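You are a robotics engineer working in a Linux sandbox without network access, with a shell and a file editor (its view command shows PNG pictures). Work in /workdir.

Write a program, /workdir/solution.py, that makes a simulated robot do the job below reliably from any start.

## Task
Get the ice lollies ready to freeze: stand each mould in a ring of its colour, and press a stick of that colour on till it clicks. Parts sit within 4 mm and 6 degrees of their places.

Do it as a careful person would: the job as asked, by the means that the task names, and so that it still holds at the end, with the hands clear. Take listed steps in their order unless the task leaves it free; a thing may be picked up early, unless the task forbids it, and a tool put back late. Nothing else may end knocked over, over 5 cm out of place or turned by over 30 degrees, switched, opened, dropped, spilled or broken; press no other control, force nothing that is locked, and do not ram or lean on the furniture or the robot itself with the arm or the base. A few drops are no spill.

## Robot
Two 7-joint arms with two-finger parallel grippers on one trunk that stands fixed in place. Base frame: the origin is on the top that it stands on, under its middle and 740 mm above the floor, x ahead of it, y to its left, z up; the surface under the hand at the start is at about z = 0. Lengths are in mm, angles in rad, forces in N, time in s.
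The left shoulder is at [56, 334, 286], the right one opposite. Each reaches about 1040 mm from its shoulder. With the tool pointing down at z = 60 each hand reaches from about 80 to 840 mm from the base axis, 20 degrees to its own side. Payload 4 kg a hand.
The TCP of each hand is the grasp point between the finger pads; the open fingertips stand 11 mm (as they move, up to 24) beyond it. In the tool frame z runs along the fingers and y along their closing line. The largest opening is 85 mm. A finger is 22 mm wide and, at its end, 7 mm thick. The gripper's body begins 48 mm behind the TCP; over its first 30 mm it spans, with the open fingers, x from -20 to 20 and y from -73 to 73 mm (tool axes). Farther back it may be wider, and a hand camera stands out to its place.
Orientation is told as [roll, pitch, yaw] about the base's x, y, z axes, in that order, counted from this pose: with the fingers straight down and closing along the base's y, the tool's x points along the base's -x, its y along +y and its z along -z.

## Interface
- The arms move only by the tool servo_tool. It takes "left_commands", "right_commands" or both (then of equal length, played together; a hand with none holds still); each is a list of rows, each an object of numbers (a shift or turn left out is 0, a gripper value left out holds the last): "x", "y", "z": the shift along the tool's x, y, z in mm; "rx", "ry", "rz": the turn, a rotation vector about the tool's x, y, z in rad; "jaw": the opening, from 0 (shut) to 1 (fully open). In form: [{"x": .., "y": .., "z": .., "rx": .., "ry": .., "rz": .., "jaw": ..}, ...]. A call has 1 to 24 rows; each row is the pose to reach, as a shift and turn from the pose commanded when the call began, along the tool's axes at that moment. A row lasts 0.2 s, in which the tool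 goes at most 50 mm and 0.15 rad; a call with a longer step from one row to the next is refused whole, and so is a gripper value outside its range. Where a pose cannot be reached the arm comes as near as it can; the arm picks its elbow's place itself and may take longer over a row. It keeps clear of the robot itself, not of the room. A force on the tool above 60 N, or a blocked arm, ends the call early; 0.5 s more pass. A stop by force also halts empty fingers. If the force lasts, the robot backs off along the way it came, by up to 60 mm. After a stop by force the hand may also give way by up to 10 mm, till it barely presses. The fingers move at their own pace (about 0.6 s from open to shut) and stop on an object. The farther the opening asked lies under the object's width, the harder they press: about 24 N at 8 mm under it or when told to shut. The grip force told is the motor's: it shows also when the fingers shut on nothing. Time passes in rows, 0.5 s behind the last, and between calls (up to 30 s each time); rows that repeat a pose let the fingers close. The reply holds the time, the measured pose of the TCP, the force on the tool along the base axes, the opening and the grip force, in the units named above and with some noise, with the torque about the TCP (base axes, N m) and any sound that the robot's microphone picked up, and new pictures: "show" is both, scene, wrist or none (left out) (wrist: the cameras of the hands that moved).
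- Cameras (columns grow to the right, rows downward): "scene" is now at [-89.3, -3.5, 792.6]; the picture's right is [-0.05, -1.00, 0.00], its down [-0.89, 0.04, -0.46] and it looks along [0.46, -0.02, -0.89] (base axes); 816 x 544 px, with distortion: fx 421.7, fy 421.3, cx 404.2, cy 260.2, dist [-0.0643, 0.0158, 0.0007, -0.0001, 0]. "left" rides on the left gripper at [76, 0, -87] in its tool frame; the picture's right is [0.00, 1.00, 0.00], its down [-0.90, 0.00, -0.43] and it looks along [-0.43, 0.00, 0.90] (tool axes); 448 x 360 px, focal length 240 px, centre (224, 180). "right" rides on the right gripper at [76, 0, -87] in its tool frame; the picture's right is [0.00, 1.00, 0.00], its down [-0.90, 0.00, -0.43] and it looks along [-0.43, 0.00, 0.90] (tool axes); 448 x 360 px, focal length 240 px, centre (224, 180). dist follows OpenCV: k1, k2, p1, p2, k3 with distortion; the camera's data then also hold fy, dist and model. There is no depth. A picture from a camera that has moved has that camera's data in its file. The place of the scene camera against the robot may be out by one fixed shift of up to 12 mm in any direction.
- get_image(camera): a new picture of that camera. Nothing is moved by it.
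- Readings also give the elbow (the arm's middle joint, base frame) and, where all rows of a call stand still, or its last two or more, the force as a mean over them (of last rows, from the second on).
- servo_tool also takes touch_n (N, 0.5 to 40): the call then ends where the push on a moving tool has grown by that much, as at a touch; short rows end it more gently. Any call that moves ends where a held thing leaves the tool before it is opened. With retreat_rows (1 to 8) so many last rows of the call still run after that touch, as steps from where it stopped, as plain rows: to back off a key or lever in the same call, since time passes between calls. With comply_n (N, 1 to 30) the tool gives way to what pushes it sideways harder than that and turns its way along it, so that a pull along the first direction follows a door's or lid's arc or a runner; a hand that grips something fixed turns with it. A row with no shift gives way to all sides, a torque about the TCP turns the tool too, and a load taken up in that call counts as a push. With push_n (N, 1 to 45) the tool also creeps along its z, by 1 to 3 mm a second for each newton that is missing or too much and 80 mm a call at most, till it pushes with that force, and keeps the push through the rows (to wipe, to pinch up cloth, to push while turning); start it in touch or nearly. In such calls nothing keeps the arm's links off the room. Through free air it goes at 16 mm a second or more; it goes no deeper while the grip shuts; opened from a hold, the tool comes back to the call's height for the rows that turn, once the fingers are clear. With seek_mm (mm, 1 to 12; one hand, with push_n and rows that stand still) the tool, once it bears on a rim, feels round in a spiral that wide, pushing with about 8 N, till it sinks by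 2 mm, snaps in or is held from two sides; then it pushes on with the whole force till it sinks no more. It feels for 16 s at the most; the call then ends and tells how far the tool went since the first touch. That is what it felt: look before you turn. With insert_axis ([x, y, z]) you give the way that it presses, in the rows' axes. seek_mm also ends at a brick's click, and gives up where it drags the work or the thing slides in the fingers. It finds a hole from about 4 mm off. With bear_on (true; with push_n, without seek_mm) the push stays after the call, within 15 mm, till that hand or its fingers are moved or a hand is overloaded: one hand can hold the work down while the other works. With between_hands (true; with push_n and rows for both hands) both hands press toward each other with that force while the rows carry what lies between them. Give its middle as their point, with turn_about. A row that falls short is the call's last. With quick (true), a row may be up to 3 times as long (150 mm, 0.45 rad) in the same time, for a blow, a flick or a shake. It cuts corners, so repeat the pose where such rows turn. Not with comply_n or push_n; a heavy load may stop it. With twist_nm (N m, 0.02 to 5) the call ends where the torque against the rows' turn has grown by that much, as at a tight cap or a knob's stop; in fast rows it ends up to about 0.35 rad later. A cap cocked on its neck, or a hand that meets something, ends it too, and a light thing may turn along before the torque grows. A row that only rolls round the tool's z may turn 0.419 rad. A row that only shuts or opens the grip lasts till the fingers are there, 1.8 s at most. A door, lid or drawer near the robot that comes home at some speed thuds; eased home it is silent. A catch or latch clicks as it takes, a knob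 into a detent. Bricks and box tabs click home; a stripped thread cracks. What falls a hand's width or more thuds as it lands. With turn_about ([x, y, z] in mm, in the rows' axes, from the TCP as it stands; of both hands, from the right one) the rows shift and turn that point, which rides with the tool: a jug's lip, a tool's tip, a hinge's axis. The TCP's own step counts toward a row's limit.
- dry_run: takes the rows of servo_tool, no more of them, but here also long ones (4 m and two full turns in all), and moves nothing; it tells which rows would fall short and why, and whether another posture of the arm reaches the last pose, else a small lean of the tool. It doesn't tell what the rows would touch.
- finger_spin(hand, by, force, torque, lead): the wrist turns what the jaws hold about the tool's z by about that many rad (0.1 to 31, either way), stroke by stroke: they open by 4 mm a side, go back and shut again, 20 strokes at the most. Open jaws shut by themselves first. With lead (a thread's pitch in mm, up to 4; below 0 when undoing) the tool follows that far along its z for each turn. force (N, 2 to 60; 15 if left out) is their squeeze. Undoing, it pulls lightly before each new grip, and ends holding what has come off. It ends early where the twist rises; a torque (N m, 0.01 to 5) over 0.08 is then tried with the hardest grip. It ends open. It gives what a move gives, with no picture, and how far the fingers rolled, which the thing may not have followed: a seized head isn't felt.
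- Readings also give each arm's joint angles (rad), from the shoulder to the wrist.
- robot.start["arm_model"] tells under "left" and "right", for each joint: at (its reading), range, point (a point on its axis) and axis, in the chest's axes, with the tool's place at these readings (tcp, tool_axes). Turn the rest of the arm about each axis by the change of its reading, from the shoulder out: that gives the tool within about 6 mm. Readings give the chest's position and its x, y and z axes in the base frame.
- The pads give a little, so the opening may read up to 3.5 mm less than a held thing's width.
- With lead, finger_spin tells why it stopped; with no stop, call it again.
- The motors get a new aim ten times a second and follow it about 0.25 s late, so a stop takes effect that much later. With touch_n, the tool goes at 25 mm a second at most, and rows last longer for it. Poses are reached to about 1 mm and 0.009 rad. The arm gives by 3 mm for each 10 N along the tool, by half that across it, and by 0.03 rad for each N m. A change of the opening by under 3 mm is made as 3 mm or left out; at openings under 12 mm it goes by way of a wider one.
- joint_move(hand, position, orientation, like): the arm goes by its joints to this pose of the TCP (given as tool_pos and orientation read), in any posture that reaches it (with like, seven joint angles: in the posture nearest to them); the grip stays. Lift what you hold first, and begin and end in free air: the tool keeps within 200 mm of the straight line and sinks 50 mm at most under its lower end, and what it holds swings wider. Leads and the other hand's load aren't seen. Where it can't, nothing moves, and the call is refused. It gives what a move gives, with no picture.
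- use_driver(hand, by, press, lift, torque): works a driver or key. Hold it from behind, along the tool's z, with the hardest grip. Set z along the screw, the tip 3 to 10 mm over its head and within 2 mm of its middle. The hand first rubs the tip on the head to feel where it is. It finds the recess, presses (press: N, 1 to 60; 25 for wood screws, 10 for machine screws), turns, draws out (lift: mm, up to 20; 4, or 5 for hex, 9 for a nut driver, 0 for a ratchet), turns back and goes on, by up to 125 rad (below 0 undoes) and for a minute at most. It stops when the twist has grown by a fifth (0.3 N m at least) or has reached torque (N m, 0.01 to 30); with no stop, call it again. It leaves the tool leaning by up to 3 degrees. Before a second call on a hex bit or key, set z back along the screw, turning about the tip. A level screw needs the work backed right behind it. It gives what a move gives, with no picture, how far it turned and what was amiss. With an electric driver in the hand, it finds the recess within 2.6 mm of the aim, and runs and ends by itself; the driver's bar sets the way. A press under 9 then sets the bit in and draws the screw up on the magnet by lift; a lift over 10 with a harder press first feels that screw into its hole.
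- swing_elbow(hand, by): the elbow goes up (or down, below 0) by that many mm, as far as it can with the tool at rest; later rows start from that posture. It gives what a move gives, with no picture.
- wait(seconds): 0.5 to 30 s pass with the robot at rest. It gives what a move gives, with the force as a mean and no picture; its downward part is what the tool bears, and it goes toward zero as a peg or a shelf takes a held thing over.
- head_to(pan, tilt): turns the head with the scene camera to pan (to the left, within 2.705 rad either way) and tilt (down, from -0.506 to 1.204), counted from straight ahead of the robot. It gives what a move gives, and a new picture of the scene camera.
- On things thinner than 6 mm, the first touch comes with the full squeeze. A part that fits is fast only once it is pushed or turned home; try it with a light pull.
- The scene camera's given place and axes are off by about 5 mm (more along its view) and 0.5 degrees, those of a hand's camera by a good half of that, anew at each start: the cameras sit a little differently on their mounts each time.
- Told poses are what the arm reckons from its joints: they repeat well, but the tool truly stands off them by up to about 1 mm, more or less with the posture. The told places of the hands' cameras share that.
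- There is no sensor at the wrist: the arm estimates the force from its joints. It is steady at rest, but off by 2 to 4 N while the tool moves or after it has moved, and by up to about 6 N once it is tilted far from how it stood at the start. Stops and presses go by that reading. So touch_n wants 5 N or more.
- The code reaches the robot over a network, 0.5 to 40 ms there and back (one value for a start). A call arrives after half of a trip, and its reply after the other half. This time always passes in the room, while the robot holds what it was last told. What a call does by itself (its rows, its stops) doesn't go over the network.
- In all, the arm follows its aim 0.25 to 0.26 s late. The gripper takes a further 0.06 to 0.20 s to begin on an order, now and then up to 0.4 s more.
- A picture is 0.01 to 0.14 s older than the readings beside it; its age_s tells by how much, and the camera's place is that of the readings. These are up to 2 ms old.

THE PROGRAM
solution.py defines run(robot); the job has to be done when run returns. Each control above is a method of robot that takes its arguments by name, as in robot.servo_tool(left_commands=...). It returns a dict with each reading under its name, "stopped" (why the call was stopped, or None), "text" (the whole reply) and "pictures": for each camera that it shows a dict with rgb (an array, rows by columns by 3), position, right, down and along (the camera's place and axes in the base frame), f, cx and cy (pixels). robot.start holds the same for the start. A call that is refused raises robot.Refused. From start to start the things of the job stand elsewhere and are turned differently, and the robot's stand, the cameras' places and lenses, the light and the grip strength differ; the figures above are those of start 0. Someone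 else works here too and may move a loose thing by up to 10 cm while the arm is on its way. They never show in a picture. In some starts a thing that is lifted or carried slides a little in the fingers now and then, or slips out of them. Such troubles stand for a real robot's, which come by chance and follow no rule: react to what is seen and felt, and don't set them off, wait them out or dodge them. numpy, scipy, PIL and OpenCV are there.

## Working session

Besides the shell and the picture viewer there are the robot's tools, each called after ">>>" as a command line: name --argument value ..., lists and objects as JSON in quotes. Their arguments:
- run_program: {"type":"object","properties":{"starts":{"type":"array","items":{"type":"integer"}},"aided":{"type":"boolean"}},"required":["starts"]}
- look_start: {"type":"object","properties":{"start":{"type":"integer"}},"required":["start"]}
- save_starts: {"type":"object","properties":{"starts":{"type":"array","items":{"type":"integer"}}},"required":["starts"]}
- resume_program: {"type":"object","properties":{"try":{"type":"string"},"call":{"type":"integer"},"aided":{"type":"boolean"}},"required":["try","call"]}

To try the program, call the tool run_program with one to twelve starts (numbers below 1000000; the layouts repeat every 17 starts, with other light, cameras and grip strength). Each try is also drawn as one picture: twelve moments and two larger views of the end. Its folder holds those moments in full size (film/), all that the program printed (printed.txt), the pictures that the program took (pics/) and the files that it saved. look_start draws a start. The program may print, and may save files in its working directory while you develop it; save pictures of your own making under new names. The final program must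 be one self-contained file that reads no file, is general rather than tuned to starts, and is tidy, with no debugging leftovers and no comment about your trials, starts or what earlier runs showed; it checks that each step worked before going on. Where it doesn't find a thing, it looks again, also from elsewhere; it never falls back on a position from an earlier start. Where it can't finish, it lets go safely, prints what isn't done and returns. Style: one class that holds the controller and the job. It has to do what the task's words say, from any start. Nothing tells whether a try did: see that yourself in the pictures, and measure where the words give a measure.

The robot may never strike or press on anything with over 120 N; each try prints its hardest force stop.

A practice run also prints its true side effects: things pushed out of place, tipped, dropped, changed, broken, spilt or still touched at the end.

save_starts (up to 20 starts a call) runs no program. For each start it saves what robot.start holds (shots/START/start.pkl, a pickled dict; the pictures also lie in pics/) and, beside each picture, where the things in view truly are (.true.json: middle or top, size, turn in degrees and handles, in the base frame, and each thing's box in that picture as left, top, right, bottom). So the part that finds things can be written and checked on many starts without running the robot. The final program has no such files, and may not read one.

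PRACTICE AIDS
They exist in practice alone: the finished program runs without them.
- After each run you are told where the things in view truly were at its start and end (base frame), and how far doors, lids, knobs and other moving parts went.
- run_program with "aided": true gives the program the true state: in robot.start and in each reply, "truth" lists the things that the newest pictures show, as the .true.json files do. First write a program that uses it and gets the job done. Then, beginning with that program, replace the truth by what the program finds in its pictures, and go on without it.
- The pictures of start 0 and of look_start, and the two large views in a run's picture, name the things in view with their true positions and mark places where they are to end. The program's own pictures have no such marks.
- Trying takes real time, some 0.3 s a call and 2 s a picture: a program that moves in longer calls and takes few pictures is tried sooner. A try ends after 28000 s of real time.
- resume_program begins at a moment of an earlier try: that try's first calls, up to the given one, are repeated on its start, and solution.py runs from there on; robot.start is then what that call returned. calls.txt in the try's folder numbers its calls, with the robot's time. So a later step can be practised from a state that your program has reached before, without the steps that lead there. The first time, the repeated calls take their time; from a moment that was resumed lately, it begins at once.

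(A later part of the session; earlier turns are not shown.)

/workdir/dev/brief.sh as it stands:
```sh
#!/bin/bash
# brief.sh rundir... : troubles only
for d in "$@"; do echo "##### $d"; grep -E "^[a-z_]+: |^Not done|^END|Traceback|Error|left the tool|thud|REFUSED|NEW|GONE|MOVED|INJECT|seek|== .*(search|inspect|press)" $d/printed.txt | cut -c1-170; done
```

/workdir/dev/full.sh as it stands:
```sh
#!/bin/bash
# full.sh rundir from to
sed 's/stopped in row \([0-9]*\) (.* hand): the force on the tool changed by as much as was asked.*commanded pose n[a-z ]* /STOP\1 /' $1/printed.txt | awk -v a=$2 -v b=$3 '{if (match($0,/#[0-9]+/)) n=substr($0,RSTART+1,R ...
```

>>> run_program --starts '[0,2]' --aided true

```text
start 0: the program ran to its end; ended at 594 s after 390 calls; force stops 0; side effects: none; picture: runs/010_start0/film.png
truly, at the start (base frame, mm): lolly stand middle [350.0, 12.0, 25.0], turned -90.0 degrees; green lolly mould middle [535.0, 195.0, 40.0], turned 37.0 degrees; purple lolly mould middle [351.0, 415.0, 40.0], turned 127.0 degrees; orange lolly mould middle [428.0, 201.0, 40.0], turned -106.0 degrees; orange lolly mould middle [198.0, 207.0, 40.0], turned -14.0 degrees; green lolly mould middle [218.0, 44.0, 40.0], turned -37.0 degrees; purple lolly mould middle [493.0, 96.0, 40.0], turned 120.0 degrees; green lolly stick middle [220.0, -306.0, 23.0], turned -69.0 degrees; purple lolly stick middle [473.0, -303.0, 23.0], turned 2.0 degrees; orange lolly stick middle [166.0, 114.0, 23.0], turned 4.0 degrees; orange lolly stick middle [494.0, -205.0, 23.0], turned -167.0 degrees; green lolly stick middle [371.0, -447.0, 23.0], turned 13.0 degrees; purple lolly stick middle [199.0, -137.0, 23.0], turned -156.0 degrees; stick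 holder middle [340.0, -270.0, 30.0], turned -90.0 degrees; leaflet middle [697.0, -34.0, 133.0], turned -88.0 degrees
truly, at the end (base frame, mm): lolly stand middle [350.0, 12.0, 25.0], turned -90.0 degrees; green lolly mould middle [385.0, 12.0, 45.0], turned 4.0 degrees; purple lolly mould middle [315.0, 13.0, 45.0], turned 67.0 degrees; orange lolly mould middle [385.0, 81.0, 45.0], turned -137.0 degrees; orange lolly mould middle [315.0, -59.0, 45.0], turned -43.0 degrees; green lolly mould middle [314.0, 82.0, 45.0], turned -28.0 degrees; purple lolly mould middle [385.0, -59.0, 45.0], turned 106.0 degrees; green lolly stick middle [314.0, 82.0, 74.0], turned -137.0 degrees; purple lolly stick middle [315.0, 13.0, 74.0], turned 176.0 degrees; orange lolly stick middle [385.0, 81.0, 74.0], turned -51.0 degrees; orange lolly stick middle [315.0, -59.0, 74.0], turned -137.0 degrees; green lolly stick middle [385.0, 12.0, 74.0], turned -90.0 degrees; purple lolly stick middle [385.0, -59.0, 74.0], turned 51.0 degrees; stick holder middle [340.0, -270.0, 30.0], turned -90.0 degrees
 cost 42.3 purple stick p[154 92 22] u[0.68 -0.56 -0.47] q0.93 g1.0 f1 ERR [0.9 1.5 0.9] 0deg
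    #345 t527 servo_tool r {} p[132.4 118.4 153.6] F[0.7 -0.8 -2.1] gap 23.6/0  
  #347 aim purple stick p[154 92 22] u[0.68 -0.56 -0.47] q0.91 g1.0 f2 ERR [0.8 1.6 0.9] 0deg 
  #350 aim purple stick p[154 92 22] u[0.68 -0.56 -0.47] q0.87 g0.8 f2 ERR [0.9 1.6 0.8] -0deg holderERR [0.7 0.1] 0.1
    #352 t534 servo_tool r {'touch_n': 6.0} p[138.6 105.2 49.8] F[0.4 -0.6 -0.1] gap 23.6/0  
    #353 t536 servo_tool r {} p[138.6 105.2 49.8] F[0.5 -0.6 0.0] gap 6.8/24  
== #354 t537 deliver 
    #359 t548 servo_tool r {'touch_n': 6.0} p[500.0 -218.9 37.3] F[0.3 1.1 3.0] gap 6.8/23  
    #360 t549 servo_tool r {} p[499.8 -219.0 36.9] F[0.8 -0.3 0.7] gap 58.4/0  
== #362 t551 take 
  pick right handle b-45 gap 24 roll 0.00 cl 2.1 cost 38.3 purple stick p[501 -249 23] u[0.01 -1.00 0.00] q0.91 g1.0 f2 ERR [1.5 1.5 -0.1] -0deg
    #363 t554 servo_tool r {} p[499.8 -219.1 154.5] F[0.4 -0.1 -0.6] gap 24.4/0  
  #366 aim purple stick p[501 -250 23] u[0.01 -1.00 0.00] q0.93 g1.0 f3 ERR [1.5 0.6 -0.1] -0deg holderERR [0.7 0.2] 0.0
  #369 aim purple stick p[501 -250 23] u[0.01 -1.00 0.00] q0.92 g0.8 f3 ERR [1.4 0.3 -0.1] -0deg holderERR [0.7 0.2] 0.0
    #371 t566 servo_tool r {'touch_n': 6.0} p[500.6 -283.8 34.5] F[2.2 -1.6 -0.1] gap 24.4/0  
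    #372 t568 servo_tool r {} p[500.6 -283.8 34.6] F[2.2 -1.6 0.1] gap 13.6/24  
== #373 t569 deliver 
  #376 grip dp[-0.8 0.0 0.7] du -0.1deg  before ERR [-0.6 1.3 -0.5] 0deg
  #376 ring 4 reads None
  #376 aim ring 4 cost 26.6 goal[315.3 12.7 85.0] seat[0.0 0.0 0.0] ERR [0.3 0.7 0.0] 0deg standERR [0.3 0.6] -0.1 held ERR [0.4 1.1 -0.4] 0deg
  #379 grip dp[-0.1 -0.0 0.7] du -0.3deg  before ERR [0.5 0.9 -0.1] -1deg
  #379 ring 4 reads None
  #379 aim ring 4 cost 26.6 goal[315.3 13.1 85.0] seat[0.0 0.0 0.0] ERR [0.3 1.1 0.0] 0deg standERR [0.3 1.0] -0.1 held ERR [1.0 0.7 -0.6] -0deg
    #381 t583 servo_tool r {'touch_n': 7.0} p[302.7 17.1 118.0] F[1.9 1.0 0.6] gap 13.6/23 stopped in row 17 (right hand): the force on the tool changed by as much as was asked; the commanded pose now  ['heard: snap']
    #382 t585 servo_tool r {} p[302.7 17.1 118.0] F[2.0 1.0 1.2] gap 23.6/0  
  #384 ring 4 reads 2
== #386 t586 inspect 
  #388 ring 0 reads 2
  #388 ring 1 reads 2
  #388 ring 2 reads 2
  #388 ring 3 reads 2
  #388 ring 4 reads 2
  #388 ring 5 reads 2
== #388 t588 park ['left']
== #389 t590 park ['right']
END t 594 calls 390 pics 97 real 467 cpu 54

start 2: the program ran to its end; ended at 599 s after 397 calls; force stops 0; side effects: none; picture: runs/010_start2/film.png
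truly, at the start (base frame, mm): lolly stand middle [406.0, 72.0, 25.0], turned 2.0 degrees; green lolly mould middle [169.0, 64.0, 40.0], turned -140.0 degrees; purple lolly mould middle [230.0, 187.0, 40.0], turned 0.0 degrees; orange lolly mould middle [401.0, 243.0, 40.0], turned 63.0 degrees; orange lolly mould middle [513.0, 223.0, 40.0], turned -44.0 degrees; green lolly mould middle [484.0, -74.0, 40.0], turned -64.0 degrees; purple lolly mould middle [421.0, 391.0, 40.0], turned -67.0 degrees; green lolly stick middle [178.0, -342.0, 23.0], turned -60.0 degrees; purple lolly stick middle [207.0, -14.0, 23.0], turned 180.0 degrees; orange lolly stick middle [217.0, -93.0, 23.0], turned 18.0 degrees; orange lolly stick middle [361.0, -460.0, 23.0], turned -3.0 degrees; green lolly stick middle [473.0, -226.0, 23.0], turned 41.0 degrees; purple lolly stick middle [144.0, -181.0, 23.0], turned -164.0 degrees; leaflet middle [661.0, -72.0, 133.0], turned -92.0 degrees; stick holder middle [340.0, -270.0, 30.0], turned -90.0 degrees
truly, at the end (base frame, mm): lolly stand middle [406.0, 72.0, 25.0], turned 2.0 degrees; green lolly mould middle [404.0, 107.0, 45.0], turned -96.0 degrees; purple lolly mould middle [408.0, 39.0, 45.0], turned -30.0 degrees; orange lolly mould middle [336.0, 105.0, 45.0], turned 33.0 degrees; orange lolly mould middle [478.0, 40.0, 45.0], turned -59.0 degrees; green lolly mould middle [337.0, 35.0, 45.0], turned -64.0 degrees; purple lolly mould middle [475.0, 109.0, 45.0], turned -112.0 degrees; green lolly stick middle [404.0, 107.0, 74.0], turned 46.0 degrees; purple lolly stick middle [475.0, 109.0, 74.0], turned 88.0 degrees; orange lolly stick middle [478.0, 40.0, 74.0], turned 47.0 degrees; orange lolly stick middle [336.0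, 105.0, 74.0], turned 88.0 degrees; green lolly stick middle [337.0, 35.0, 74.0], turned -64.0 degrees; purple lolly stick middle [408.0, 38.0, 74.0], turned -135.0 degrees; stick holder middle [340.0, -270.0, 30.0], turned -90.0 degrees
 -0.46] q0.92 g1.0 f2 ERR [-0.3 -1.7 0.8] -0deg
    #348 t515 servo_tool r {} p[369.2 -473.0 436.2] F[-0.6 1.4 -1.2] gap 24.5/0  
  #352 aim orange stick p[181 213 22] u[0.15 -0.87 -0.46] q0.92 g1.0 f3 ERR [-0.5 -1.9 0.7] -1deg 
  #355 aim orange stick p[182 213 22] u[0.16 -0.87 -0.47] q0.93 g0.6 f3 ERR [-0.2 -1.7 0.7] -0deg 
    #357 t531 servo_tool r {'touch_n': 6.0} p[178.4 228.0 48.1] F[-1.5 1.9 -1.3] gap 24.5/0  
    #358 t532 servo_tool r {} p[178.3 227.9 48.0] F[-1.5 2.0 -1.3] gap 6.8/32  
== #359 t534 deliver 
    #364 t550 servo_tool r {'touch_n': 6.0} p[131.6 32.3 39.8] F[-1.4 1.1 1.4] gap 6.5/32 stopped in row 16 (right hand): the force on the tool changed by as much as was asked; the commanded pose now  
    #365 t551 servo_tool r {'touch_n': 8.0} p[131.5 32.3 39.7] F[-1.8 0.1 5.7] gap 6.5/32  
    #366 t553 servo_tool r {} p[131.7 32.3 39.7] F[-1.4 1.1 0.4] gap 58.3/0  
== #368 t555 take 
  pick right handle b45 gap 36 roll 0.00 cl 1.5 cost 54.0 orange stick p[148 49 23] u[0.71 0.70 -0.01] q0.93 g0.9 f3 ERR [-0.6 -1.9 0.1] 1deg
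    #369 t558 servo_tool r {} p[131.6 32.0 151.9] F[1.4 1.3 -1.0] gap 36.4/0  
  #372 aim orange stick p[148 49 23] u[0.72 0.70 -0.00] q0.89 g0.9 f4 ERR [-0.5 -1.7 -0.0] 0deg holderERR [-0.5 -0.0] -0.2
  #375 aim orange stick p[148 49 23] u[0.72 0.70 -0.02] q0.89 g0.7 f4 ERR [-0.7 -1.7 0.0] 1deg holderERR [-0.5 -0.0] -0.2
    #377 t568 servo_tool r {'touch_n': 6.0} p[171.2 72.8 31.1] F[1.5 0.1 1.8] gap 36.0/0  
    #378 t570 servo_tool r {} p[171.3 72.8 31.2] F[1.9 0.1 2.1] gap 13.7/33  
== #379 t571 deliver 
  #382 ring 3 reads None
  #382 aim ring 3 cost 14.8 goal[334.8 103.4 85.0] seat[0.0 0.0 0.0] ERR [0.8 -0.6 0.0] 0deg standERR [0.1 -0.7] 0.3 held ERR [-0.5 0.1 -0.9] -1deg
  #385 ring 3 reads None
  #385 aim ring 3 cost 14.8 goal[334.6 103.5 85.0] seat[0.0 0.0 0.0] ERR [0.6 -0.5 0.0] 0deg standERR [-0.0 -0.8] 0.3 held ERR [-0.8 0.0 -1.2] -1deg
    #387 t585 servo_tool r {'touch_n': 7.0} p[326.2 106.7 117.1] F[0.2 -0.2 -2.6] gap 13.7/33 stopped in row 17 (right hand): the force on the tool changed by as much as was asked; the commanded pose now  ['heard: snap']
    #388 t586 servo_tool r {} p[326.2 106.7 117.0] F[0.2 -0.3 -2.6] gap 36.4/0  
  #390 ring 3 reads None
== #392 t588 inspect 
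  #394 ring 0 reads 2
  #394 ring 1 reads 2
  #394 ring 2 reads 2
  #394 ring 3 reads 2
  #394 ring 4 reads 2
  #394 ring 5 reads 2
== #394 t591 park ['left']
== #395 t594 park ['right']
END t 599 calls 397 pics 101 real 469 cpu 53
```

```bash
cd /workdir; dev/brief.sh runs/010_*; dev/full.sh runs/010_start0 0 130
```

```text
##### runs/010_start0
  #21 left GONE orange mould p[428 201 80] u[0.00 0.00 1.00] q0.92 g2.2 f0 ERR [0.1 0.4 0.0] 0deg
  #24 left NEW orange mould p[425 200 80] u[-0.00 0.00 1.00] q0.89 g1.0 f0 ERR [-2.4 -0.8 -0.0] 0deg
    #173 joint_move REFUSED it found no way there; nothing moved left [199.7 -296.6 486.9] [1.08 0.16 -0.19 1.65 -0.64 0.31 0.83]
== #386 t586 inspect 
END t 594 calls 390 pics 97 real 467 cpu 54
##### runs/010_start2
    #217 joint_move REFUSED it found no way there; nothing moved left [619.7 -42.5 446.0] [-0.06 0.37 -0.54 1.72 1.50 -0.40 2.20]
  #224 left holder MOVED [33.99 -3.72 0.09] holderERR [33.2 -4.4] 5.1
  #231 scene holder MOVED [-33.80 4.10 -0.09] holderERR [-0.6 -0.3] -0.3
    #303 t444 joint_move r {} p[331.3 99.4 190.8] F[3.6 1.2 -1.4] gap 58.3/0 stopped (left hand): the held thing left the tool; the commanded pose is now the measured one
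deliver: the orange stick is not in the fingers
== #304 t446 inspect 
== #309 t455 search 
  #311 left NEW orange stick p[180 214 22] u[0.15 -0.87 -0.47] q0.95 g1.3 f0 ERR [-1.3 -0.6 0.9] -0deg
take: the way down is not free
take: the way down is not free
== #392 t588 inspect 
END t 599 calls 397 pics 101 real 469 cpu 53
== #0 t0 get_bearings 
== #0 t0 calibrate ['left']
  mount left True [0.2 -2.0 -0.1] [-3.8 0.6 0.4] stand [349.65 11.18 1.58] standERR [-0.3 -0.8] 0.3
== #7 t17 calibrate ['right']
  mount right True [-0.1 -2.4 0.2] [-3.7 1.1 0.4] stand [351.08 12.90 1.57] standERR [1.1 0.9] -0.1
== #14 t34 park ['left']
== #15 t35 park ['right']
  mount scene True [-0.5 -3.2 -3.9] [-4.9 1.2 0.2] stand [351.08 12.90 1.57] standERR [1.1 0.9] -0.1
  holder [ 341.0712498  -269.28887204    1.57150718] holderERR [1.1 0.7] 0.0 leaflet [605. -50.   0.] wall [ 8.25e+02 -1.50e+01  1.00e-02] ['purple' 'green' 'orange' 'orange' 'purple' 'green']
   green mould p[534 195 80] u[0.00 0.00 1.00] q0.90 g2.3 f0 ERR [-0.9 0.2 -0.0] 0deg
   green stick p[361 -450 23] u[-0.98 -0.22 0.01] q0.92 g2.4 f0 ERR [0.8 -0.0 -0.1] -1deg
   green mould p[219 45 80] u[-0.00 -0.00 1.00] q0.92 g1.9 f0 ERR [1.4 0.9 0.0] 0deg
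   green stick p[217 -294 23] u[-0.37 0.93 -0.01] q0.91 g2.1 f0 ERR [1.4 1.4 0.1] 0deg
   purple mould p[493 96 80] u[0.00 -0.00 1.00] q0.91 g2.2 f0 ERR [0.3 0.4 -0.0] 0deg
   purple stick p[462 -303 23] u[-1.00 -0.04 0.00] q0.92 g2.4 f0 ERR [0.5 0.3 -0.0] -0deg
   purple mould p[352 414 80] u[0.00 0.00 1.00] q0.92 g2.2 f0 ERR [1.0 -1.0 -0.0] 0deg
   purple stick p[211 -131 23] u[0.91 0.41 -0.01] q0.93 g2.0 f0 ERR [1.4 1.2 0.1] 0deg
   orange stick p[506 -201 23] u[0.98 0.21 -0.01] q0.94 g2.4 f0 ERR [0.5 1.2 0.1] 0deg
   orange mould p[428 201 80] u[0.00 0.00 1.00] q0.92 g2.2 f0 ERR [0.1 0.4 0.0] 0deg
   orange mould p[199 208 80] u[0.00 0.00 1.00] q0.93 g1.9 f0 ERR [1.4 1.4 0.0] 0deg
   orange stick p[156 115 23] u[-1.00 -0.06 0.00] q0.95 g1.9 f0 ERR [1.5 1.3 -0.1] -0deg
== #18 t39 take 
  pick left rim b0 gap 58 roll 0.00 cl 3.6 cost 2.2 green mould p[534 195 80] u[0.00 0.00 1.00] q0.90 g2.3 f0 ERR [-0.9 0.2 -0.0] 0deg
    #19 t52 servo_tool l {} p[368.7 472.7 436.6] F[-0.7 0.6 1.3] gap 58.4/0  
  #21 left GONE orange mould p[428 201 80] u[0.00 0.00 1.00] q0.92 g2.2 f0 ERR [0.1 0.4 0.0] 0deg
  #21 aim green mould p[534 195 80] u[-0.00 0.00 1.00] q0.94 g1.0 f1 ERR [-1.0 -0.2 0.0] 0deg holderERR [1.1 0.7] 0.0
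  #24 left NEW orange mould p[425 200 80] u[-0.00 0.00 1.00] q0.89 g1.0 f0 ERR [-2.4 -0.8 -0.0] 0deg
  #24 aim green mould p[534 195 80] u[-0.00 0.00 1.00] q0.92 g0.7 f1 ERR [-1.1 -0.2 0.0] 0deg holderERR [1.1 0.7] 0.0
    #26 t62 servo_tool l {'touch_n': 6.0} p[534.0 194.9 78.3] F[0.2 0.3 2.3] gap 58.4/0  
    #27 t64 servo_tool l {} p[534.0 194.9 78.5] F[0.1 0.2 2.8] gap 38.0/21  
== #28 t65 deliver 
  #30 ring 1 reads None
  #30 aim ring 1 cost 2.5 goal[385.4 11.5 85.0] seat[0.0 0.0 0.0]  standERR [0.4 -0.6] 0.2 held ERR [-0.6 0.6 -0.3] -1deg
  #33 ring 1 reads None
  #33 aim ring 1 cost 2.5 goal[385.1 11.3 85.0] seat[0.0 0.0 0.0]  standERR [0.1 -0.8] 0.2 held ERR [-0.7 0.4 -0.9] 1deg
    #35 t75 servo_tool l {'touch_n': 6.0} p[384.7 11.3 83.4] F[-0.5 1.2 2.2] gap 38.0/21 STOP17 
    #36 t76 servo_tool l {'touch_n': 8.0} p[385.6 11.4 83.0] F[0.5 0.9 0.7] gap 38.0/20 STOP3 
    #37 t78 servo_tool l {} p[385.6 11.4 83.0] F[0.3 1.1 1.3] gap 58.0/0  
  #39 ring 1 reads None
== #41 t80 take 
  pick left rim b0 gap 58 roll 0.00 cl 5.5 cost 1.1 purple mould p[493 96 80] u[-0.00 0.00 1.00] q0.84 g0.8 f0 ERR [-0.4 -0.2 0.1] 0deg
    #42 t82 servo_tool l {} p[385.0 11.6 153.6] F[1.3 -0.2 1.1] gap 58.0/0  
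  #44 aim purple mould p[493 96 80] u[-0.00 0.00 1.00] q0.94 g0.8 f1 ERR [-0.2 -0.2 0.1] 0deg holderERR [1.1 0.6] 0.0
  #47 aim purple mould p[493 96 80] u[-0.00 0.00 1.00] q0.93 g0.6 f1 ERR [-0.3 -0.3 0.1] 0deg holderERR [1.1 0.6] 0.0
    #49 t89 servo_tool l {'touch_n': 6.0} p[492.3 96.0 78.7] F[-0.4 0.6 0.9] gap 58.0/0  
    #50 t91 servo_tool l {} p[492.4 95.9 78.8] F[-0.1 0.6 1.4] gap 38.4/23  
== #51 t93 deliver 
  #53 ring 0 reads None
  #53 aim ring 0 cost 2.2 goal[385.0 -58.8 85.0] seat[0.0 0.0 0.0]  standERR [-0.3 -1.0] 0.2 held ERR [-0.6 0.7 -0.3] 0deg
  #56 ring 0 reads None
  #56 aim ring 0 cost 2.2 goal[384.7 -58.8 85.0] seat[0.0 0.0 0.0]  standERR [-0.6 -0.9] 0.2 held ERR [-0.5 1.2 -0.4] 0deg
    #58 t102 servo_tool l {'touch_n': 6.0} p[384.4 -58.7 84.0] F[1.0 0.6 3.3] gap 38.4/23 STOP16 
    #59 t103 servo_tool l {'touch_n': 8.0} p[384.6 -58.8 84.0] F[0.3 1.2 2.9] gap 38.4/23 STOP3 
    #60 t104 servo_tool l {} p[384.6 -58.8 84.0] F[0.5 0.9 2.5] gap 58.4/0  
  #62 ring 0 reads None
== #64 t106 take 
  pick left rim b0 gap 58 roll -0.00 cl 3.7 cost 1.8 green mould p[219 45 80] u[-0.00 -0.00 1.00] q0.91 g1.9 f0 ERR [1.4 0.9 0.0] 0deg
    #65 t108 servo_tool l {} p[384.5 -59.2 153.5] F[0.8 0.6 1.7] gap 58.4/0  
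  #67 aim green mould p[218 44 80] u[-0.00 -0.00 1.00] q0.93 g1.0 f1 ERR [0.0 0.3 0.0] 0deg holderERR [1.1 0.5] 0.0
  #70 aim green mould p[218 44 80] u[-0.00 0.00 1.00] q0.94 g0.6 f1 ERR [-0.5 -0.2 0.0] 0deg holderERR [1.1 0.5] 0.0
    #72 t116 servo_tool l {'touch_n': 6.0} p[218.1 44.2 78.8] F[0.2 -0.9 1.5] gap 58.4/0  
    #73 t118 servo_tool l {} p[218.1 44.1 78.9] F[0.6 -0.9 2.1] gap 38.4/23  
== #74 t120 deliver 
  #76 ring 5 reads None
  #76 aim ring 5 cost 1.8 goal[314.7 81.4 85.0] seat[0.0 0.0 0.0]  standERR [0.1 -0.4] 0.3 held ERR [-0.1 0.2 -0.1] 0deg
  #79 ring 5 reads None
  #79 aim ring 5 cost 1.8 goal[314.7 81.4 85.0] seat[0.0 0.0 0.0]  standERR [0.1 -0.4] 0.3 held ERR [-0.4 0.9 -0.1] 0deg
    #81 t129 servo_tool l {'touch_n': 6.0} p[314.4 81.6 83.6] F[0.2 0.7 1.1] gap 37.6/22 STOP17 
    #82 t130 servo_tool l {'touch_n': 8.0} p[314.6 81.3 83.2] F[0.3 0.4 0.1] gap 37.6/22 STOP2 
    #83 t131 servo_tool l {} p[314.6 81.3 83.2] F[0.2 0.3 0.9] gap 58.9/0  
  #85 ring 5 reads 1
== #87 t133 take 
  pick left rim b0 gap 58 roll 0.00 cl 4.9 cost 1.6 orange mould p[427 202 80] u[-0.00 0.00 1.00] q0.92 g1.0 f0 ERR [-1.1 0.5 0.0] 0deg
    #88 t135 servo_tool l {} p[315.0 81.0 152.9] F[0.9 0.1 0.4] gap 58.9/0  
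  #90 aim orange mould p[427 201 80] u[-0.00 0.00 1.00] q0.92 g1.0 f1 ERR [-1.1 0.4 0.0] 0deg holderERR [1.1 0.5] 0.0
  #93 aim orange mould p[427 201 80] u[-0.00 0.00 1.00] q0.80 g0.6 f1 ERR [-1.0 0.1 0.0] 0deg holderERR [1.1 0.5] 0.0
    #95 t144 servo_tool l {'touch_n': 6.0} p[427.4 201.4 78.5] F[-0.4 0.1 2.7] gap 58.4/0  
    #96 t145 servo_tool l {} p[427.4 201.3 78.7] F[-0.4 -0.1 2.8] gap 38.4/24  
== #97 t147 deliver 
  #99 ring 2 reads None
  #99 aim ring 2 cost 2.1 goal[385.1 81.1 85.0] seat[0.0 0.0 0.0]  standERR [0.4 -1.0] 0.2 held ERR [0.0 0.7 -0.3] 0deg
  #102 ring 2 reads None
  #102 aim ring 2 cost 2.1 goal[384.9 81.2 85.0] seat[0.0 0.0 0.0]  standERR [0.2 -1.0] 0.2 held ERR [-0.1 1.2 -0.5] 0deg
    #104 t156 servo_tool l {'touch_n': 6.0} p[384.6 81.3 83.4] F[0.4 0.0 2.6] gap 38.4/23 STOP16 
    #105 t157 servo_tool l {'touch_n': 8.0} p[384.8 81.2 83.3] F[0.7 0.9 2.9] gap 38.4/24 STOP2 
    #106 t158 servo_tool l {} p[384.8 81.2 83.3] F[0.6 0.5 2.5] gap 58.4/0  
  #108 ring 2 reads 1
== #110 t160 take 
  pick right rim b0 gap 58 roll 0.00 cl 2.6 cost 5.5 orange mould p[197 207 80] u[-0.00 0.00 1.00] q0.93 g1.1 f0 ERR [-1.0 -0.0 0.3] 0deg
    #111 t162 servo_tool r {} p[369.0 -472.9 436.4] F[0.7 1.0 0.6] gap 58.0/0  
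  #115 aim orange mould p[198 207 80] u[-0.00 0.00 1.00] q0.92 g1.0 f1 ERR [-0.3 0.3 0.3] 0deg 
  #118 aim orange mould p[198 207 80] u[-0.00 0.00 1.00] q0.93 g0.6 f1 ERR [0.4 0.4 0.3] 0deg 
    #120 t178 servo_tool r {'touch_n': 6.0} p[198.1 207.4 78.8] F[-0.3 0.1 0.2] gap 58.0/0  
    #121 t180 servo_tool r {} p[198.1 207.4 78.8] F[-0.3 0.2 0.3] gap 38.4/22  
== #122 t181 deliver 
  #124 ring 3 reads None
  #124 aim ring 3 cost 3.4 goal[315.9 -57.9 85.0] seat[0.0 0.0 0.0]  standERR [1.0 0.0] -0.1 held ERR [1.1 0.4 0.2] -1deg
  #127 ring 3 reads None
  #127 aim ring 3 cost 3.4 goal[316.0 -57.7 85.0] seat[0.0 0.0 0.0]  standERR [1.1 0.2] -0.1 held ERR [0.5 -0.2 0.8] -1deg
    #129 t191 servo_tool r {'touch_n': 6.0} p[315.4 -57.6 83.7] F[0.1 -1.0 -1.2] gap 38.4/22 STOP17 
    #130 t192 servo_tool r {'touch_n': 8.0} p[315.4 -57.5 83.7] F[-0.9 -0.8 -0.4] gap 38.4/22 STOP3 
```

View /workdir/runs/010_start0/film.png

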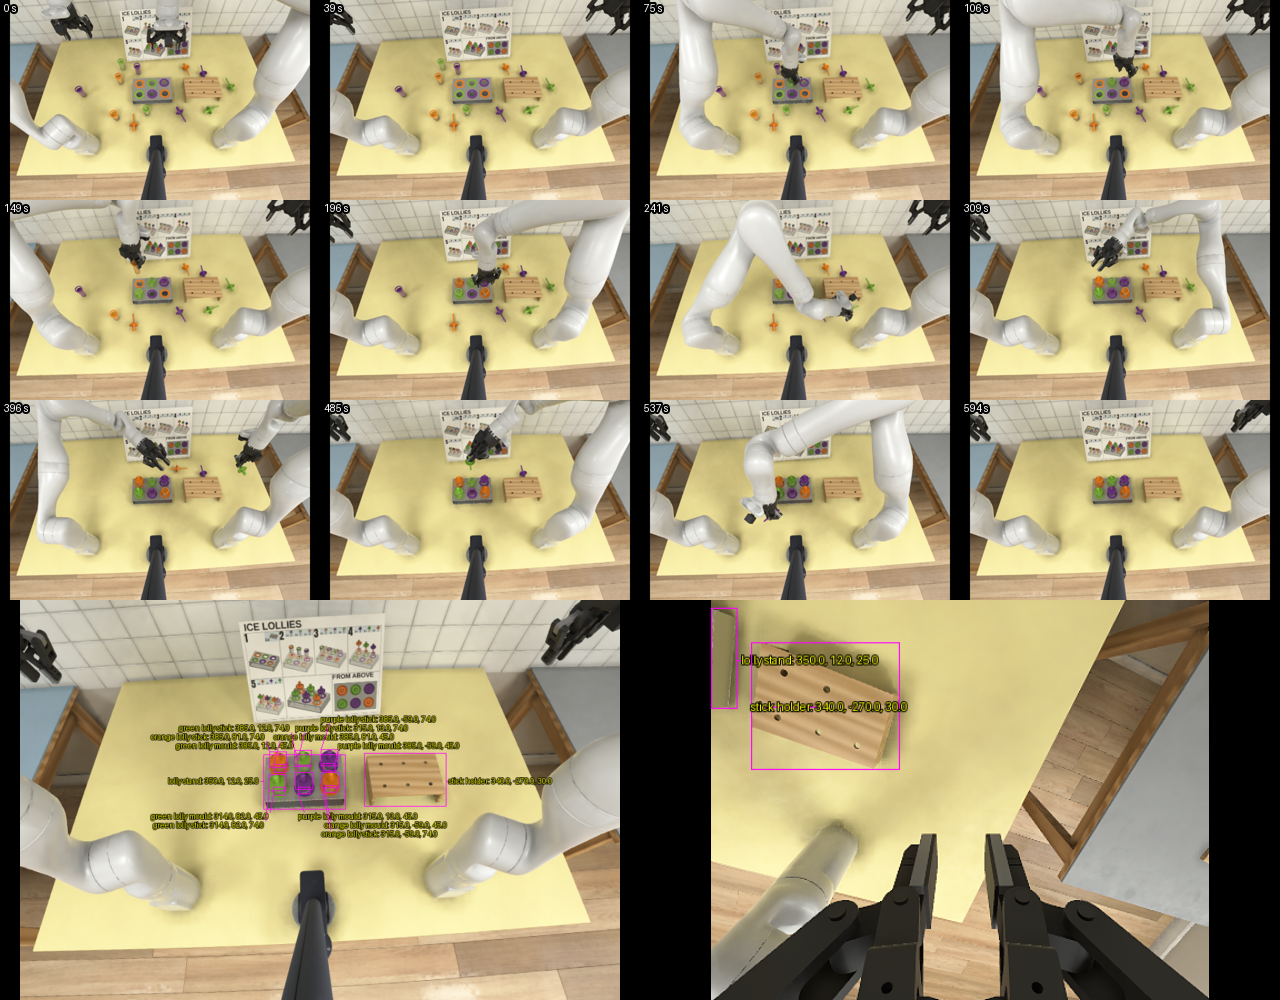

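```bash
cd /workdir; dev/full.sh runs/010_start0 156 345 | grep -v "servo_tool . {} " | cut -c1-180
```

```text
  #157 ring 4 reads 1
== #159 t229 take 
  pick left handle b-45 gap 36 roll 0.00 cl 1.7 cost 8.7 green stick p[217 -294 23] u[-0.37 0.93 0.00] q0.91 g1.6 f0 ERR [1.6 1.1 -0.1] -0deg
  #165 aim green stick p[216 -295 23] u[-0.37 0.93 0.00] q0.93 g1.2 f1 ERR [0.3 0.3 -0.1] -0deg holderERR [0.3 -0.6] 0.3
  #168 aim green stick p[216 -295 23] u[-0.37 0.93 -0.00] q0.93 g0.7 f1 ERR [-0.2 -0.2 -0.1] 0deg holderERR [0.3 -0.6] 0.3
    #170 t245 servo_tool l {'touch_n': 6.0} p[203.5 -265.1 31.9] F[0.3 1.4 2.8] gap 36.0/0  
== #172 t248 deliver 
    #173 joint_move REFUSED it found no way there; nothing moved left [199.7 -296.6 486.9] [1.08 0.16 -0.19 1.65 -0.64 0.31 0.83]
  #178 grip dp[-0.3 -0.0 0.2] du -0.2deg  before ERR [0.5 0.0 -0.1] 0deg
  #178 ring 5 reads 1
  #178 aim ring 5 cost 8.5 goal[314.9 81.0 85.0] seat[-0.2 -0.8 -0.0] ERR [0.9 -1.0 -0.0] 0deg standERR [0.2 -0.1] 0.1 held ERR [0.7 0.2 -0.0] 0deg
  #181 grip dp[-0.2 0.0 0.0] du -0.1deg  before ERR [0.5 0.4 -0.1] 0deg
  #181 ring 5 reads 1
  #181 aim ring 5 cost 8.5 goal[314.8 81.3 85.0] seat[0.0 0.3 0.0] ERR [0.8 -0.7 0.0] 0deg standERR [0.1 -0.8] 0.2 held ERR [0.6 0.5 -0.0] 0deg
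    #183 t265 servo_tool l {'touch_n': 7.0} p[308.0 75.7 118.1] F[1.1 0.3 0.8] gap 14.0/24 STOP16 ['heard: snap']
  #186 ring 5 reads 2
== #188 t268 take 
  pick right handle b-72 gap 36 roll -0.00 cl 1.8 cost 17.7 orange stick p[156 114 23] u[-1.00 -0.06 -0.00] q0.95 g1.1 f0 ERR [1.1 0.2 -0.1] 0deg
  #193 aim orange stick p[155 114 23] u[-1.00 -0.06 0.00] q0.95 g1.1 f1 ERR [0.9 0.5 -0.2] -0deg 
  #196 aim orange stick p[155 114 23] u[-1.00 -0.07 0.01] q0.94 g0.7 f1 ERR [0.9 0.8 -0.2] -0deg holderERR [0.4 -0.5] 0.3
    #198 t289 servo_tool r {'touch_n': 6.0} p[129.7 111.9 34.5] F[-0.1 1.2 0.4] gap 36.4/0  
== #200 t292 deliver 
  #203 grip dp[-0.9 0.0 0.0] du -0.2deg  before ERR [0.3 0.4 -0.6] 0deg
  #203 ring 2 reads None
  #203 aim ring 2 cost 10.0 goal[385.0 81.4 85.0] seat[0.0 0.0 0.0] ERR [-0.0 0.4 0.0] 0deg standERR [0.1 -0.6] 0.1 held ERR [0.1 0.6 0.3] 0deg
  #206 grip dp[-0.2 0.0 0.2] du 0.0deg  before ERR [0.0 0.8 -0.2] 0deg
  #206 ring 2 reads 1
  #206 aim ring 2 cost 10.0 goal[385.2 81.5 85.0] seat[0.2 0.1 -0.0] ERR [0.2 0.5 -0.0] 0deg standERR [0.1 -0.6] 0.1 held ERR [-0.1 1.0 -0.1] 0deg
    #208 t305 servo_tool r {'touch_n': 7.0} p[393.6 72.7 109.8] F[2.5 -3.0 -1.1] gap 13.6/24 STOP18 ['heard: snap']
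  #211 ring 2 reads 2
== #213 t309 take 
  pick left handle b-72 gap 36 roll -0.00 cl 1.2 cost 17.5 purple stick p[211 -132 23] u[0.91 0.41 0.00] q0.93 g1.1 f0 ERR [1.1 0.2 -0.2] -0deg
  #219 aim purple stick p[210 -132 23] u[0.91 0.41 0.00] q0.94 g1.1 f1 ERR [0.6 -0.1 -0.3] -0deg holderERR [0.5 -0.4] 0.2
  #222 aim purple stick p[210 -132 23] u[0.91 0.41 0.00] q0.91 g0.7 f1 ERR [0.5 -0.2 -0.3] -0deg holderERR [0.5 -0.4] 0.2
    #224 t327 servo_tool l {'touch_n': 6.0} p[233.1 -122.4 34.8] F[-1.3 1.4 1.9] gap 36.4/0  
== #226 t330 deliver 
  #228 grip dp[-1.1 0.0 0.2] du -0.2deg  before ERR [-0.3 -0.3 -1.2] 0deg
  #228 ring 0 reads None
  #228 aim ring 0 cost 12.4 goal[385.1 -58.5 85.0] seat[0.0 0.0 0.0] ERR [1.1 0.5 0.0] 0deg standERR [0.1 -0.5] 0.0 held ERR [-0.6 -0.6 -0.2] 0deg
  #231 grip dp[-0.2 0.0 0.3] du -0.0deg  before ERR [-0.2 -0.3 -0.3] 0deg
  #231 ring 0 reads 1
  #231 aim ring 0 cost 12.4 goal[383.1 -59.6 85.3] seat[-2.0 -1.0 0.3] ERR [-0.9 -0.6 0.3] 0deg standERR [0.1 -0.5] 0.0 held ERR [-0.4 -0.6 -0.3] 0deg
    #233 t347 servo_tool l {'touch_n': 7.0} p[392.7 -50.4 109.8] F[0.2 2.0 2.5] gap 13.6/24 STOP17 ['heard: snap']
  #236 ring 0 reads 2
== #238 t351 take 
  pick right blade b85 gap 24 roll 0.00 cl 2.5 cost 30.1 orange stick p[505 -201 23] u[0.98 0.21 -0.02] q0.94 g2.4 f0 ERR [0.2 1.4 0.1] 1deg
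  #241 aim orange stick p[506 -202 23] u[0.98 0.22 -0.01] q0.93 g1.0 f1 ERR [1.1 0.8 0.1] 0deg holderERR [0.6 -0.3] 0.2
  #244 aim orange stick p[506 -202 23] u[0.97 0.22 -0.01] q0.93 g0.6 f1 ERR [1.1 0.4 -0.0] 0deg holderERR [0.6 -0.3] 0.2
    #246 t365 servo_tool r {'touch_n': 6.0} p[481.2 -207.8 38.4] F[0.0 -0.5 -0.8] gap 24.4/0  
== #248 t368 deliver 
    #252 t378 servo_tool r {'touch_n': 6.0} p[499.7 -175.7 38.6] F[0.2 -0.2 -0.4] gap 6.8/23  
== #255 t380 take 
  pick right blade b-85 gap 24 roll -0.00 cl 2.2 cost 30.0 green stick p[362 -450 23] u[-0.98 -0.18 0.05] q0.92 g1.3 f0 ERR [2.7 -0.9 -0.8] -3deg
  #258 aim green stick p[361 -450 23] u[-0.98 -0.22 0.02] q0.93 g1.2 f1 ERR [1.5 -0.3 -0.5] -1deg holderERR [0.7 -0.1] 0.1
  #261 aim green stick p[361 -450 23] u[-0.97 -0.22 0.02] q0.88 g0.8 f1 ERR [1.2 -0.2 -0.5] -1deg holderERR [0.7 -0.1] 0.1
    #263 t393 servo_tool r {'touch_n': 6.0} p[386.6 -444.2 37.4] F[0.4 -1.0 -0.2] gap 24.4/0  
== #265 t396 deliver 
    #271 t410 servo_tool r {'touch_n': 6.0} p[499.3 175.5 37.3] F[-0.1 -0.4 -0.3] gap 6.8/23  
== #274 t412 take 
  pick left handle b-45 gap 36 roll 0.00 cl 1.6 cost 25.7 orange stick p[503 -150 23] u[-0.00 1.00 -0.01] q0.91 g0.9 f1 ERR [0.7 0.7 0.0] 0deg
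  #281 aim orange stick p[502 -150 23] u[-0.01 1.00 -0.00] q0.92 g0.9 f2 ERR [0.0 0.5 -0.0] 0deg holderERR [0.5 -0.1] 0.2
  #284 aim orange stick p[502 -150 23] u[-0.01 1.00 -0.01] q0.93 g0.7 f2 ERR [-0.4 0.4 -0.0] 0deg holderERR [0.5 -0.1] 0.2
    #286 t433 servo_tool l {'touch_n': 6.0} p[501.8 -116.5 30.8] F[0.4 1.1 2.3] gap 36.4/0  
== #288 t436 deliver 
  #292 grip dp[-0.2 -0.0 1.3] du 0.2deg  before ERR [0.2 -0.8 -0.1] -1deg
  #292 ring 3 reads None
  #292 aim ring 3 cost 11.5 goal[314.8 -58.6 85.0] seat[0.0 0.0 0.0] ERR [0.8 0.4 0.0] 0deg standERR [-0.4 -0.5] 0.2 held ERR [1.2 -0.2 -0.8] -1deg
  #295 grip dp[-0.2 0.0 0.6] du -0.3deg  before ERR [1.0 0.1 -0.9] 0deg
  #295 ring 3 reads None
  #295 aim ring 3 cost 11.5 goal[315.0 -58.8 85.0] seat[0.0 0.0 0.0] ERR [1.0 0.2 0.0] 0deg standERR [-0.4 -0.6] 0.3 held ERR [1.5 0.4 -1.2] 1deg
    #297 t450 servo_tool l {'touch_n': 7.0} p[306.5 -63.3 119.0] F[0.4 0.4 1.7] gap 13.6/24 STOP16 ['heard: snap']
  #300 ring 3 reads 2
== #302 t453 take 
  pick right handle b-45 gap 36 roll 0.00 cl 1.6 cost 19.7 green stick p[504 149 23] u[0.01 -1.00 -0.00] q0.91 g1.0 f1 ERR [1.1 0.5 -0.1] 0deg
  #306 aim green stick p[504 149 23] u[0.01 -1.00 -0.00] q0.93 g1.0 f2 ERR [1.2 0.3 -0.1] 0deg holderERR [0.5 -0.1] 0.2
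  #309 aim green stick p[504 149 23] u[0.01 -1.00 -0.00] q0.92 g0.7 f2 ERR [1.3 0.3 -0.1] 0deg holderERR [0.5 -0.1] 0.2
    #311 t471 servo_tool r {'touch_n': 6.0} p[504.9 114.3 31.3] F[2.2 -0.8 0.2] gap 36.4/0  
== #313 t474 deliver 
  #315 grip dp[0.4 -0.0 1.0] du 0.1deg  before ERR [1.0 0.0 1.0] 0deg
  #315 ring 1 reads None
  #315 aim ring 1 cost 13.6 goal[385.2 11.8 85.0] seat[0.0 0.0 0.0] ERR [1.2 -0.2 0.0] 0deg standERR [0.2 -0.3] 0.1 held ERR [0.9 0.4 -0.0] 0deg
  #318 grip dp[-0.1 0.0 0.2] du 0.0deg  before ERR [0.8 -0.1 -0.0] 0deg
  #318 ring 1 reads None
  #318 aim ring 1 cost 13.6 goal[385.5 12.2 85.0] seat[0.0 0.0 0.0] ERR [1.5 0.2 0.0] 0deg standERR [0.5 0.1] 0.0 held ERR [0.7 0.1 -0.1] 0deg
    #320 t492 servo_tool r {'touch_n': 7.0} p[388.0 3.9 119.3] F[1.5 -1.7 -1.6] gap 13.6/24 STOP17 ['heard: snap']
  #323 ring 1 reads 2
== #325 t496 take 
  pick right blade b-85 gap 24 roll 0.00 cl 2.4 cost 30.3 purple stick p[462 -303 23] u[-1.00 -0.04 0.01] q0.92 g0.9 f0 ERR [0.5 -0.0 -0.4] -1deg
  #329 aim purple stick p[462 -303 23] u[-1.00 -0.03 0.01] q0.94 g0.9 f1 ERR [0.6 -0.1 -0.3] -1deg holderERR [0.6 0.0] 0.1
  #332 aim purple stick p[462 -304 23] u[-1.00 -0.03 0.01] q0.89 g0.8 f1 ERR [0.8 -0.1 -0.3] -0deg holderERR [0.6 0.0] 0.1
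    #334 t509 servo_tool r {'touch_n': 6.0} p[487.9 -302.3 38.7] F[0.1 -1.0 0.5] gap 23.6/0  
== #336 t512 deliver 
    #340 t520 servo_tool r {'touch_n': 6.0} p[132.7 118.6 49.1] F[0.4 -0.4 0.6] gap 6.8/24 STOP15 
    #341 t521 servo_tool r {'touch_n': 8.0} p[132.7 118.8 48.5] F[0.1 -0.4 -0.2] gap 6.8/23 STOP3 
== #344 t524 take 
  pick right blade b-110 gap 24 roll 0.00 cl 4.1 cost 42.3 purple stick p[154 92 22] u[0.68 -0.56 -0.47] q0.93 g1.0 f1 ERR [0.9 1.5 0.9] 0deg
```

```bash
cd /workdir; dev/full.sh runs/010_start2 200 350 | grep -v "servo_tool . {} " | cut -c1-180
```

```text
    #200 t289 servo_tool l {'touch_n': 7.0} p[483.5 46.8 119.5] F[1.0 0.8 -1.2] gap 14.0/32 STOP16 ['heard: snap']
  #203 ring 2 reads None
== #205 t292 take 
  pick left handle b-60 gap 36 roll 0.00 cl 1.2 cost 10.5 purple stick p[218 -14 23] u[1.00 -0.01 -0.00] q0.92 g0.9 f0 ERR [-0.2 0.1 -0.1] 0deg
  #208 aim purple stick p[218 -14 23] u[1.00 -0.01 -0.00] q0.92 g0.9 f1 ERR [-0.3 0.1 -0.1] 0deg holderERR [-0.8 -0.7] -0.3
  #211 aim purple stick p[219 -14 23] u[1.00 -0.01 -0.01] q0.94 g0.7 f1 ERR [0.1 0.2 -0.1] 0deg holderERR [-0.8 -0.7] -0.3
    #213 t303 servo_tool l {'touch_n': 6.0} p[249.2 -13.6 33.4] F[-0.4 -1.3 0.5] gap 36.4/0  
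== #215 t306 deliver 
    #217 joint_move REFUSED it found no way there; nothing moved left [619.7 -42.5 446.0] [-0.06 0.37 -0.54 1.72 1.50 -0.40 2.20]
  #221 grip dp[-0.3 -0.0 0.5] du -0.2deg  before ERR [0.2 0.4 1.3] 0deg
  #221 ring 5 reads None
  #221 aim ring 5 cost 11.7 goal[474.5 110.5 85.0] seat[0.0 0.0 0.0] ERR [-0.5 0.5 0.0] 0deg standERR [-0.1 0.7] 0.3 held ERR [0.2 -0.1 1.3] 0deg
  #224 left holder MOVED [33.99 -3.72 0.09] holderERR [33.2 -4.4] 5.1
  #224 grip dp[-0.2 0.0 0.2] du -0.2deg  before ERR [0.5 -0.4 1.0] 0deg
  #224 ring 5 reads 1
  #224 aim ring 5 cost 11.7 goal[474.8 108.8 85.3] seat[0.5 -1.9 0.3] ERR [-0.2 -1.2 0.3] 0deg standERR [-0.2 1.0] 0.2 held ERR [0.5 -0.6 1.1] 1deg
    #226 t325 servo_tool l {'touch_n': 7.0} p[475.8 120.5 115.6] F[-2.4 0.2 -0.1] gap 14.0/32 STOP17 ['heard: snap']
  #229 ring 5 reads 2
  #231 scene holder MOVED [-33.80 4.10 -0.09] holderERR [-0.6 -0.3] -0.3
== #231 t328 take 
  pick right blade b-85 gap 24 roll 0.00 cl 2.4 cost 29.3 green stick p[463 -234 23] u[-0.76 -0.65 0.00] q0.89 g1.3 f0 ERR [-0.9 -0.6 -0.1] -0deg
  #234 aim green stick p[463 -234 23] u[-0.76 -0.65 0.00] q0.93 g1.2 f1 ERR [-0.9 -1.0 -0.1] -0deg holderERR [-0.6 -0.3] -0.3
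  #237 aim green stick p[463 -235 23] u[-0.76 -0.65 0.00] q0.90 g0.8 f1 ERR [-0.9 -1.1 -0.1] -0deg holderERR [-0.6 -0.3] -0.3
    #239 t340 servo_tool r {'touch_n': 6.0} p[482.8 -217.4 38.9] F[-0.1 2.2 -0.8] gap 24.5/0  
== #241 t343 deliver 
    #248 t362 servo_tool r {'touch_n': 6.0} p[249.8 275.3 38.5] F[0.4 3.0 1.2] gap 6.8/32  
== #251 t365 take 
  pick right handle b-72 gap 36 roll 0.00 cl 1.9 cost 22.2 green stick p[245 249 23] u[0.00 -1.00 -0.00] q0.94 g1.0 f1 ERR [0.0 -1.4 0.0] 0deg
  #254 aim green stick p[245 249 23] u[0.00 -1.00 0.00] q0.94 g1.0 f2 ERR [0.1 -1.4 -0.1] -0deg 
  #257 aim green stick p[245 249 23] u[0.00 -1.00 0.01] q0.91 g0.7 f2 ERR [0.2 -1.6 -0.2] -0deg 
    #259 t376 servo_tool r {'touch_n': 6.0} p[245.9 222.9 35.5] F[-0.5 2.2 0.7] gap 36.4/0  
== #261 t379 deliver 
  #264 grip dp[0.2 -0.0 0.9] du -0.2deg  before ERR [0.3 -0.6 1.4] 0deg
  #264 ring 0 reads None
  #264 aim ring 0 cost 12.2 goal[337.5 34.8 85.0] seat[0.0 0.0 0.0] ERR [-0.5 -0.2 0.0] 0deg standERR [0.1 0.5] 0.2 held ERR [0.1 0.1 1.0] 0deg
  #267 grip dp[-0.1 0.0 0.4] du -0.1deg  before ERR [-0.0 -0.7 -0.1] 0deg
  #267 ring 0 reads 1
  #267 aim ring 0 cost 12.2 goal[337.8 36.0 85.3] seat[0.3 1.2 0.3] ERR [-0.2 1.0 0.3] 0deg standERR [0.1 0.5] 0.2 held ERR [-0.1 -0.3 -0.1] 0deg
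    #269 t392 servo_tool r {'touch_n': 7.0} p[340.3 23.3 111.8] F[-1.0 0.3 -2.6] gap 13.7/32 STOP16 ['heard: snap']
  #272 ring 0 reads 2
== #274 t396 take 
  pick right blade b-110 gap 24 roll 0.00 cl 2.2 cost 33.4 orange stick p[349 -460 23] u[-1.00 0.06 0.01] q0.94 g2.7 f0 ERR [-0.7 -0.7 -0.1] -0deg
  #277 aim orange stick p[349 -460 23] u[-1.00 0.06 0.01] q0.90 g1.1 f1 ERR [-0.2 -1.1 -0.1] -1deg holderERR [-0.5 -0.5] -0.3
  #280 aim orange stick p[349 -460 23] u[-1.00 0.06 0.00] q0.86 g0.8 f1 ERR [-0.4 -1.0 -0.1] -0deg holderERR [-0.5 -0.5] -0.3
    #282 t410 servo_tool r {'touch_n': 6.0} p[379.5 -462.1 37.4] F[-0.8 1.6 0.3] gap 23.9/0  
== #284 t413 deliver 
    #289 t425 servo_tool r {'touch_n': 6.0} p[178.1 178.6 37.1] F[-1.1 1.6 2.7] gap 6.8/32  
== #292 t428 take 
  pick left handle b-45 gap 36 roll 0.00 cl 1.6 cost 27.1 orange stick p[196 202 23] u[0.71 0.70 -0.01] q0.94 g1.0 f1 ERR [0.0 -1.5 0.1] 0deg
  #295 aim orange stick p[196 203 23] u[0.71 0.71 -0.01] q0.93 g1.0 f2 ERR [-0.3 -0.4 0.1] 1deg 
  #298 aim orange stick p[196 203 23] u[0.71 0.71 -0.01] q0.93 g0.7 f2 ERR [-0.3 0.3 0.0] 1deg 
    #300 t440 servo_tool l {'touch_n': 6.0} p[219.0 227.4 31.0] F[1.0 -1.0 0.9] gap 36.4/0  
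== #302 t443 deliver 
    #303 t444 joint_move r {} p[331.3 99.4 190.8] F[3.6 1.2 -1.4] gap 58.3/0 stopped (left hand): the held thing left the tool; the commanded pose is now the measured one ['heard: 
deliver: the orange stick is not in the fingers
== #304 t446 inspect 
  #306 ring 0 reads 2
  #306 ring 1 reads 2
  #306 ring 2 reads None
  #306 ring 3 reads 1
  #306 ring 4 reads 1
  #306 ring 5 reads 2
  #309 ring 2 reads 2
== #309 t455 search 
  #311 left NEW orange stick p[180 214 22] u[0.15 -0.87 -0.47] q0.95 g1.3 f0 ERR [-1.3 -0.6 0.9] -0deg
== #312 t458 take 
  pick right blade b85 gap 24 roll 0.00 cl 2.9 cost 31.5 orange stick p[181 214 22] u[0.15 -0.87 -0.47] q0.93 g1.3 f0 ERR [-0.9 -1.0 0.9] 0deg
  #316 aim orange stick p[181 213 22] u[0.15 -0.87 -0.47] q0.91 g1.0 f1 ERR [-0.4 -1.7 0.8] -0deg 
take: the way down is not free
== #316 t467 take 
  pick right blade b85 gap 24 roll 0.00 cl 2.9 cost 38.2 orange stick p[181 213 22] u[0.15 -0.87 -0.47] q0.91 g1.0 f1 ERR [-0.4 -1.7 0.8] -0deg
  #319 aim orange stick p[181 213 22] u[0.15 -0.87 -0.46] q0.91 g1.0 f2 ERR [-0.4 -1.7 0.7] -1deg 
take: the way down is not free
== #319 t470 take 
  pick left handle b-72 gap 24 roll 0.48 cl 1.1 cost 34.7 green stick p[172 -331 23] u[-0.50 0.87 -0.00] q0.89 g1.3 f0 ERR [-0.4 0.6 -0.0] 0deg
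  #327 aim green stick p[172 -331 23] u[-0.50 0.86 0.00] q0.92 g1.2 f1 ERR [-0.5 0.7 -0.1] -0deg holderERR [-0.4 0.2] -0.1
  #330 aim green stick p[171 -331 23] u[-0.50 0.87 -0.00] q0.93 g0.7 f1 ERR [-0.9 0.8 -0.1] 0deg holderERR [-0.4 0.2] -0.1
    #332 t494 servo_tool l {'touch_n': 6.0} p[164.7 -303.8 36.9] F[1.0 -0.4 0.1] gap 24.8/0  
== #334 t497 deliver 
  #337 grip dp[0.7 0.0 1.4] du 0.4deg  before ERR [0.1 0.2 2.9] 0deg
  #337 ring 4 reads None
  #337 aim ring 4 cost 7.9 goal[404.6 106.8 85.0] seat[0.0 0.0 0.0] ERR [0.6 -2.2 0.0] -1deg standERR [0.1 -0.2] 0.3 held ERR [-0.2 -0.9 1.8] 0deg
  #340 grip dp[0.1 -0.0 0.3] du -0.1deg  before ERR [-0.3 -0.9 1.8] 0deg
  #340 ring 4 reads 1
  #340 aim ring 4 cost 7.9 goal[403.9 104.9 85.2] seat[-0.7 -1.8 0.2] ERR [-0.1 -4.1 0.2] -1deg standERR [0.1 -0.2] 0.3 held ERR [-0.4 -1.1 1.6] 0deg
    #342 t510 servo_tool l {'touch_n': 7.0} p[408.4 121.7 114.2] F[0.0 1.5 -1.5] gap 14.0/33 STOP16 ['heard: snap']
  #345 ring 4 reads 2
== #347 t514 take 
  pick right blade b85 gap 24 roll 0.00 cl 4.2 cost 58.5 orange stick p[181 213 22] u[0.15 -0.87 -0.46] q0.92 g1.0 f2 ERR [-0.3 -1.7 0.8] -0deg
```

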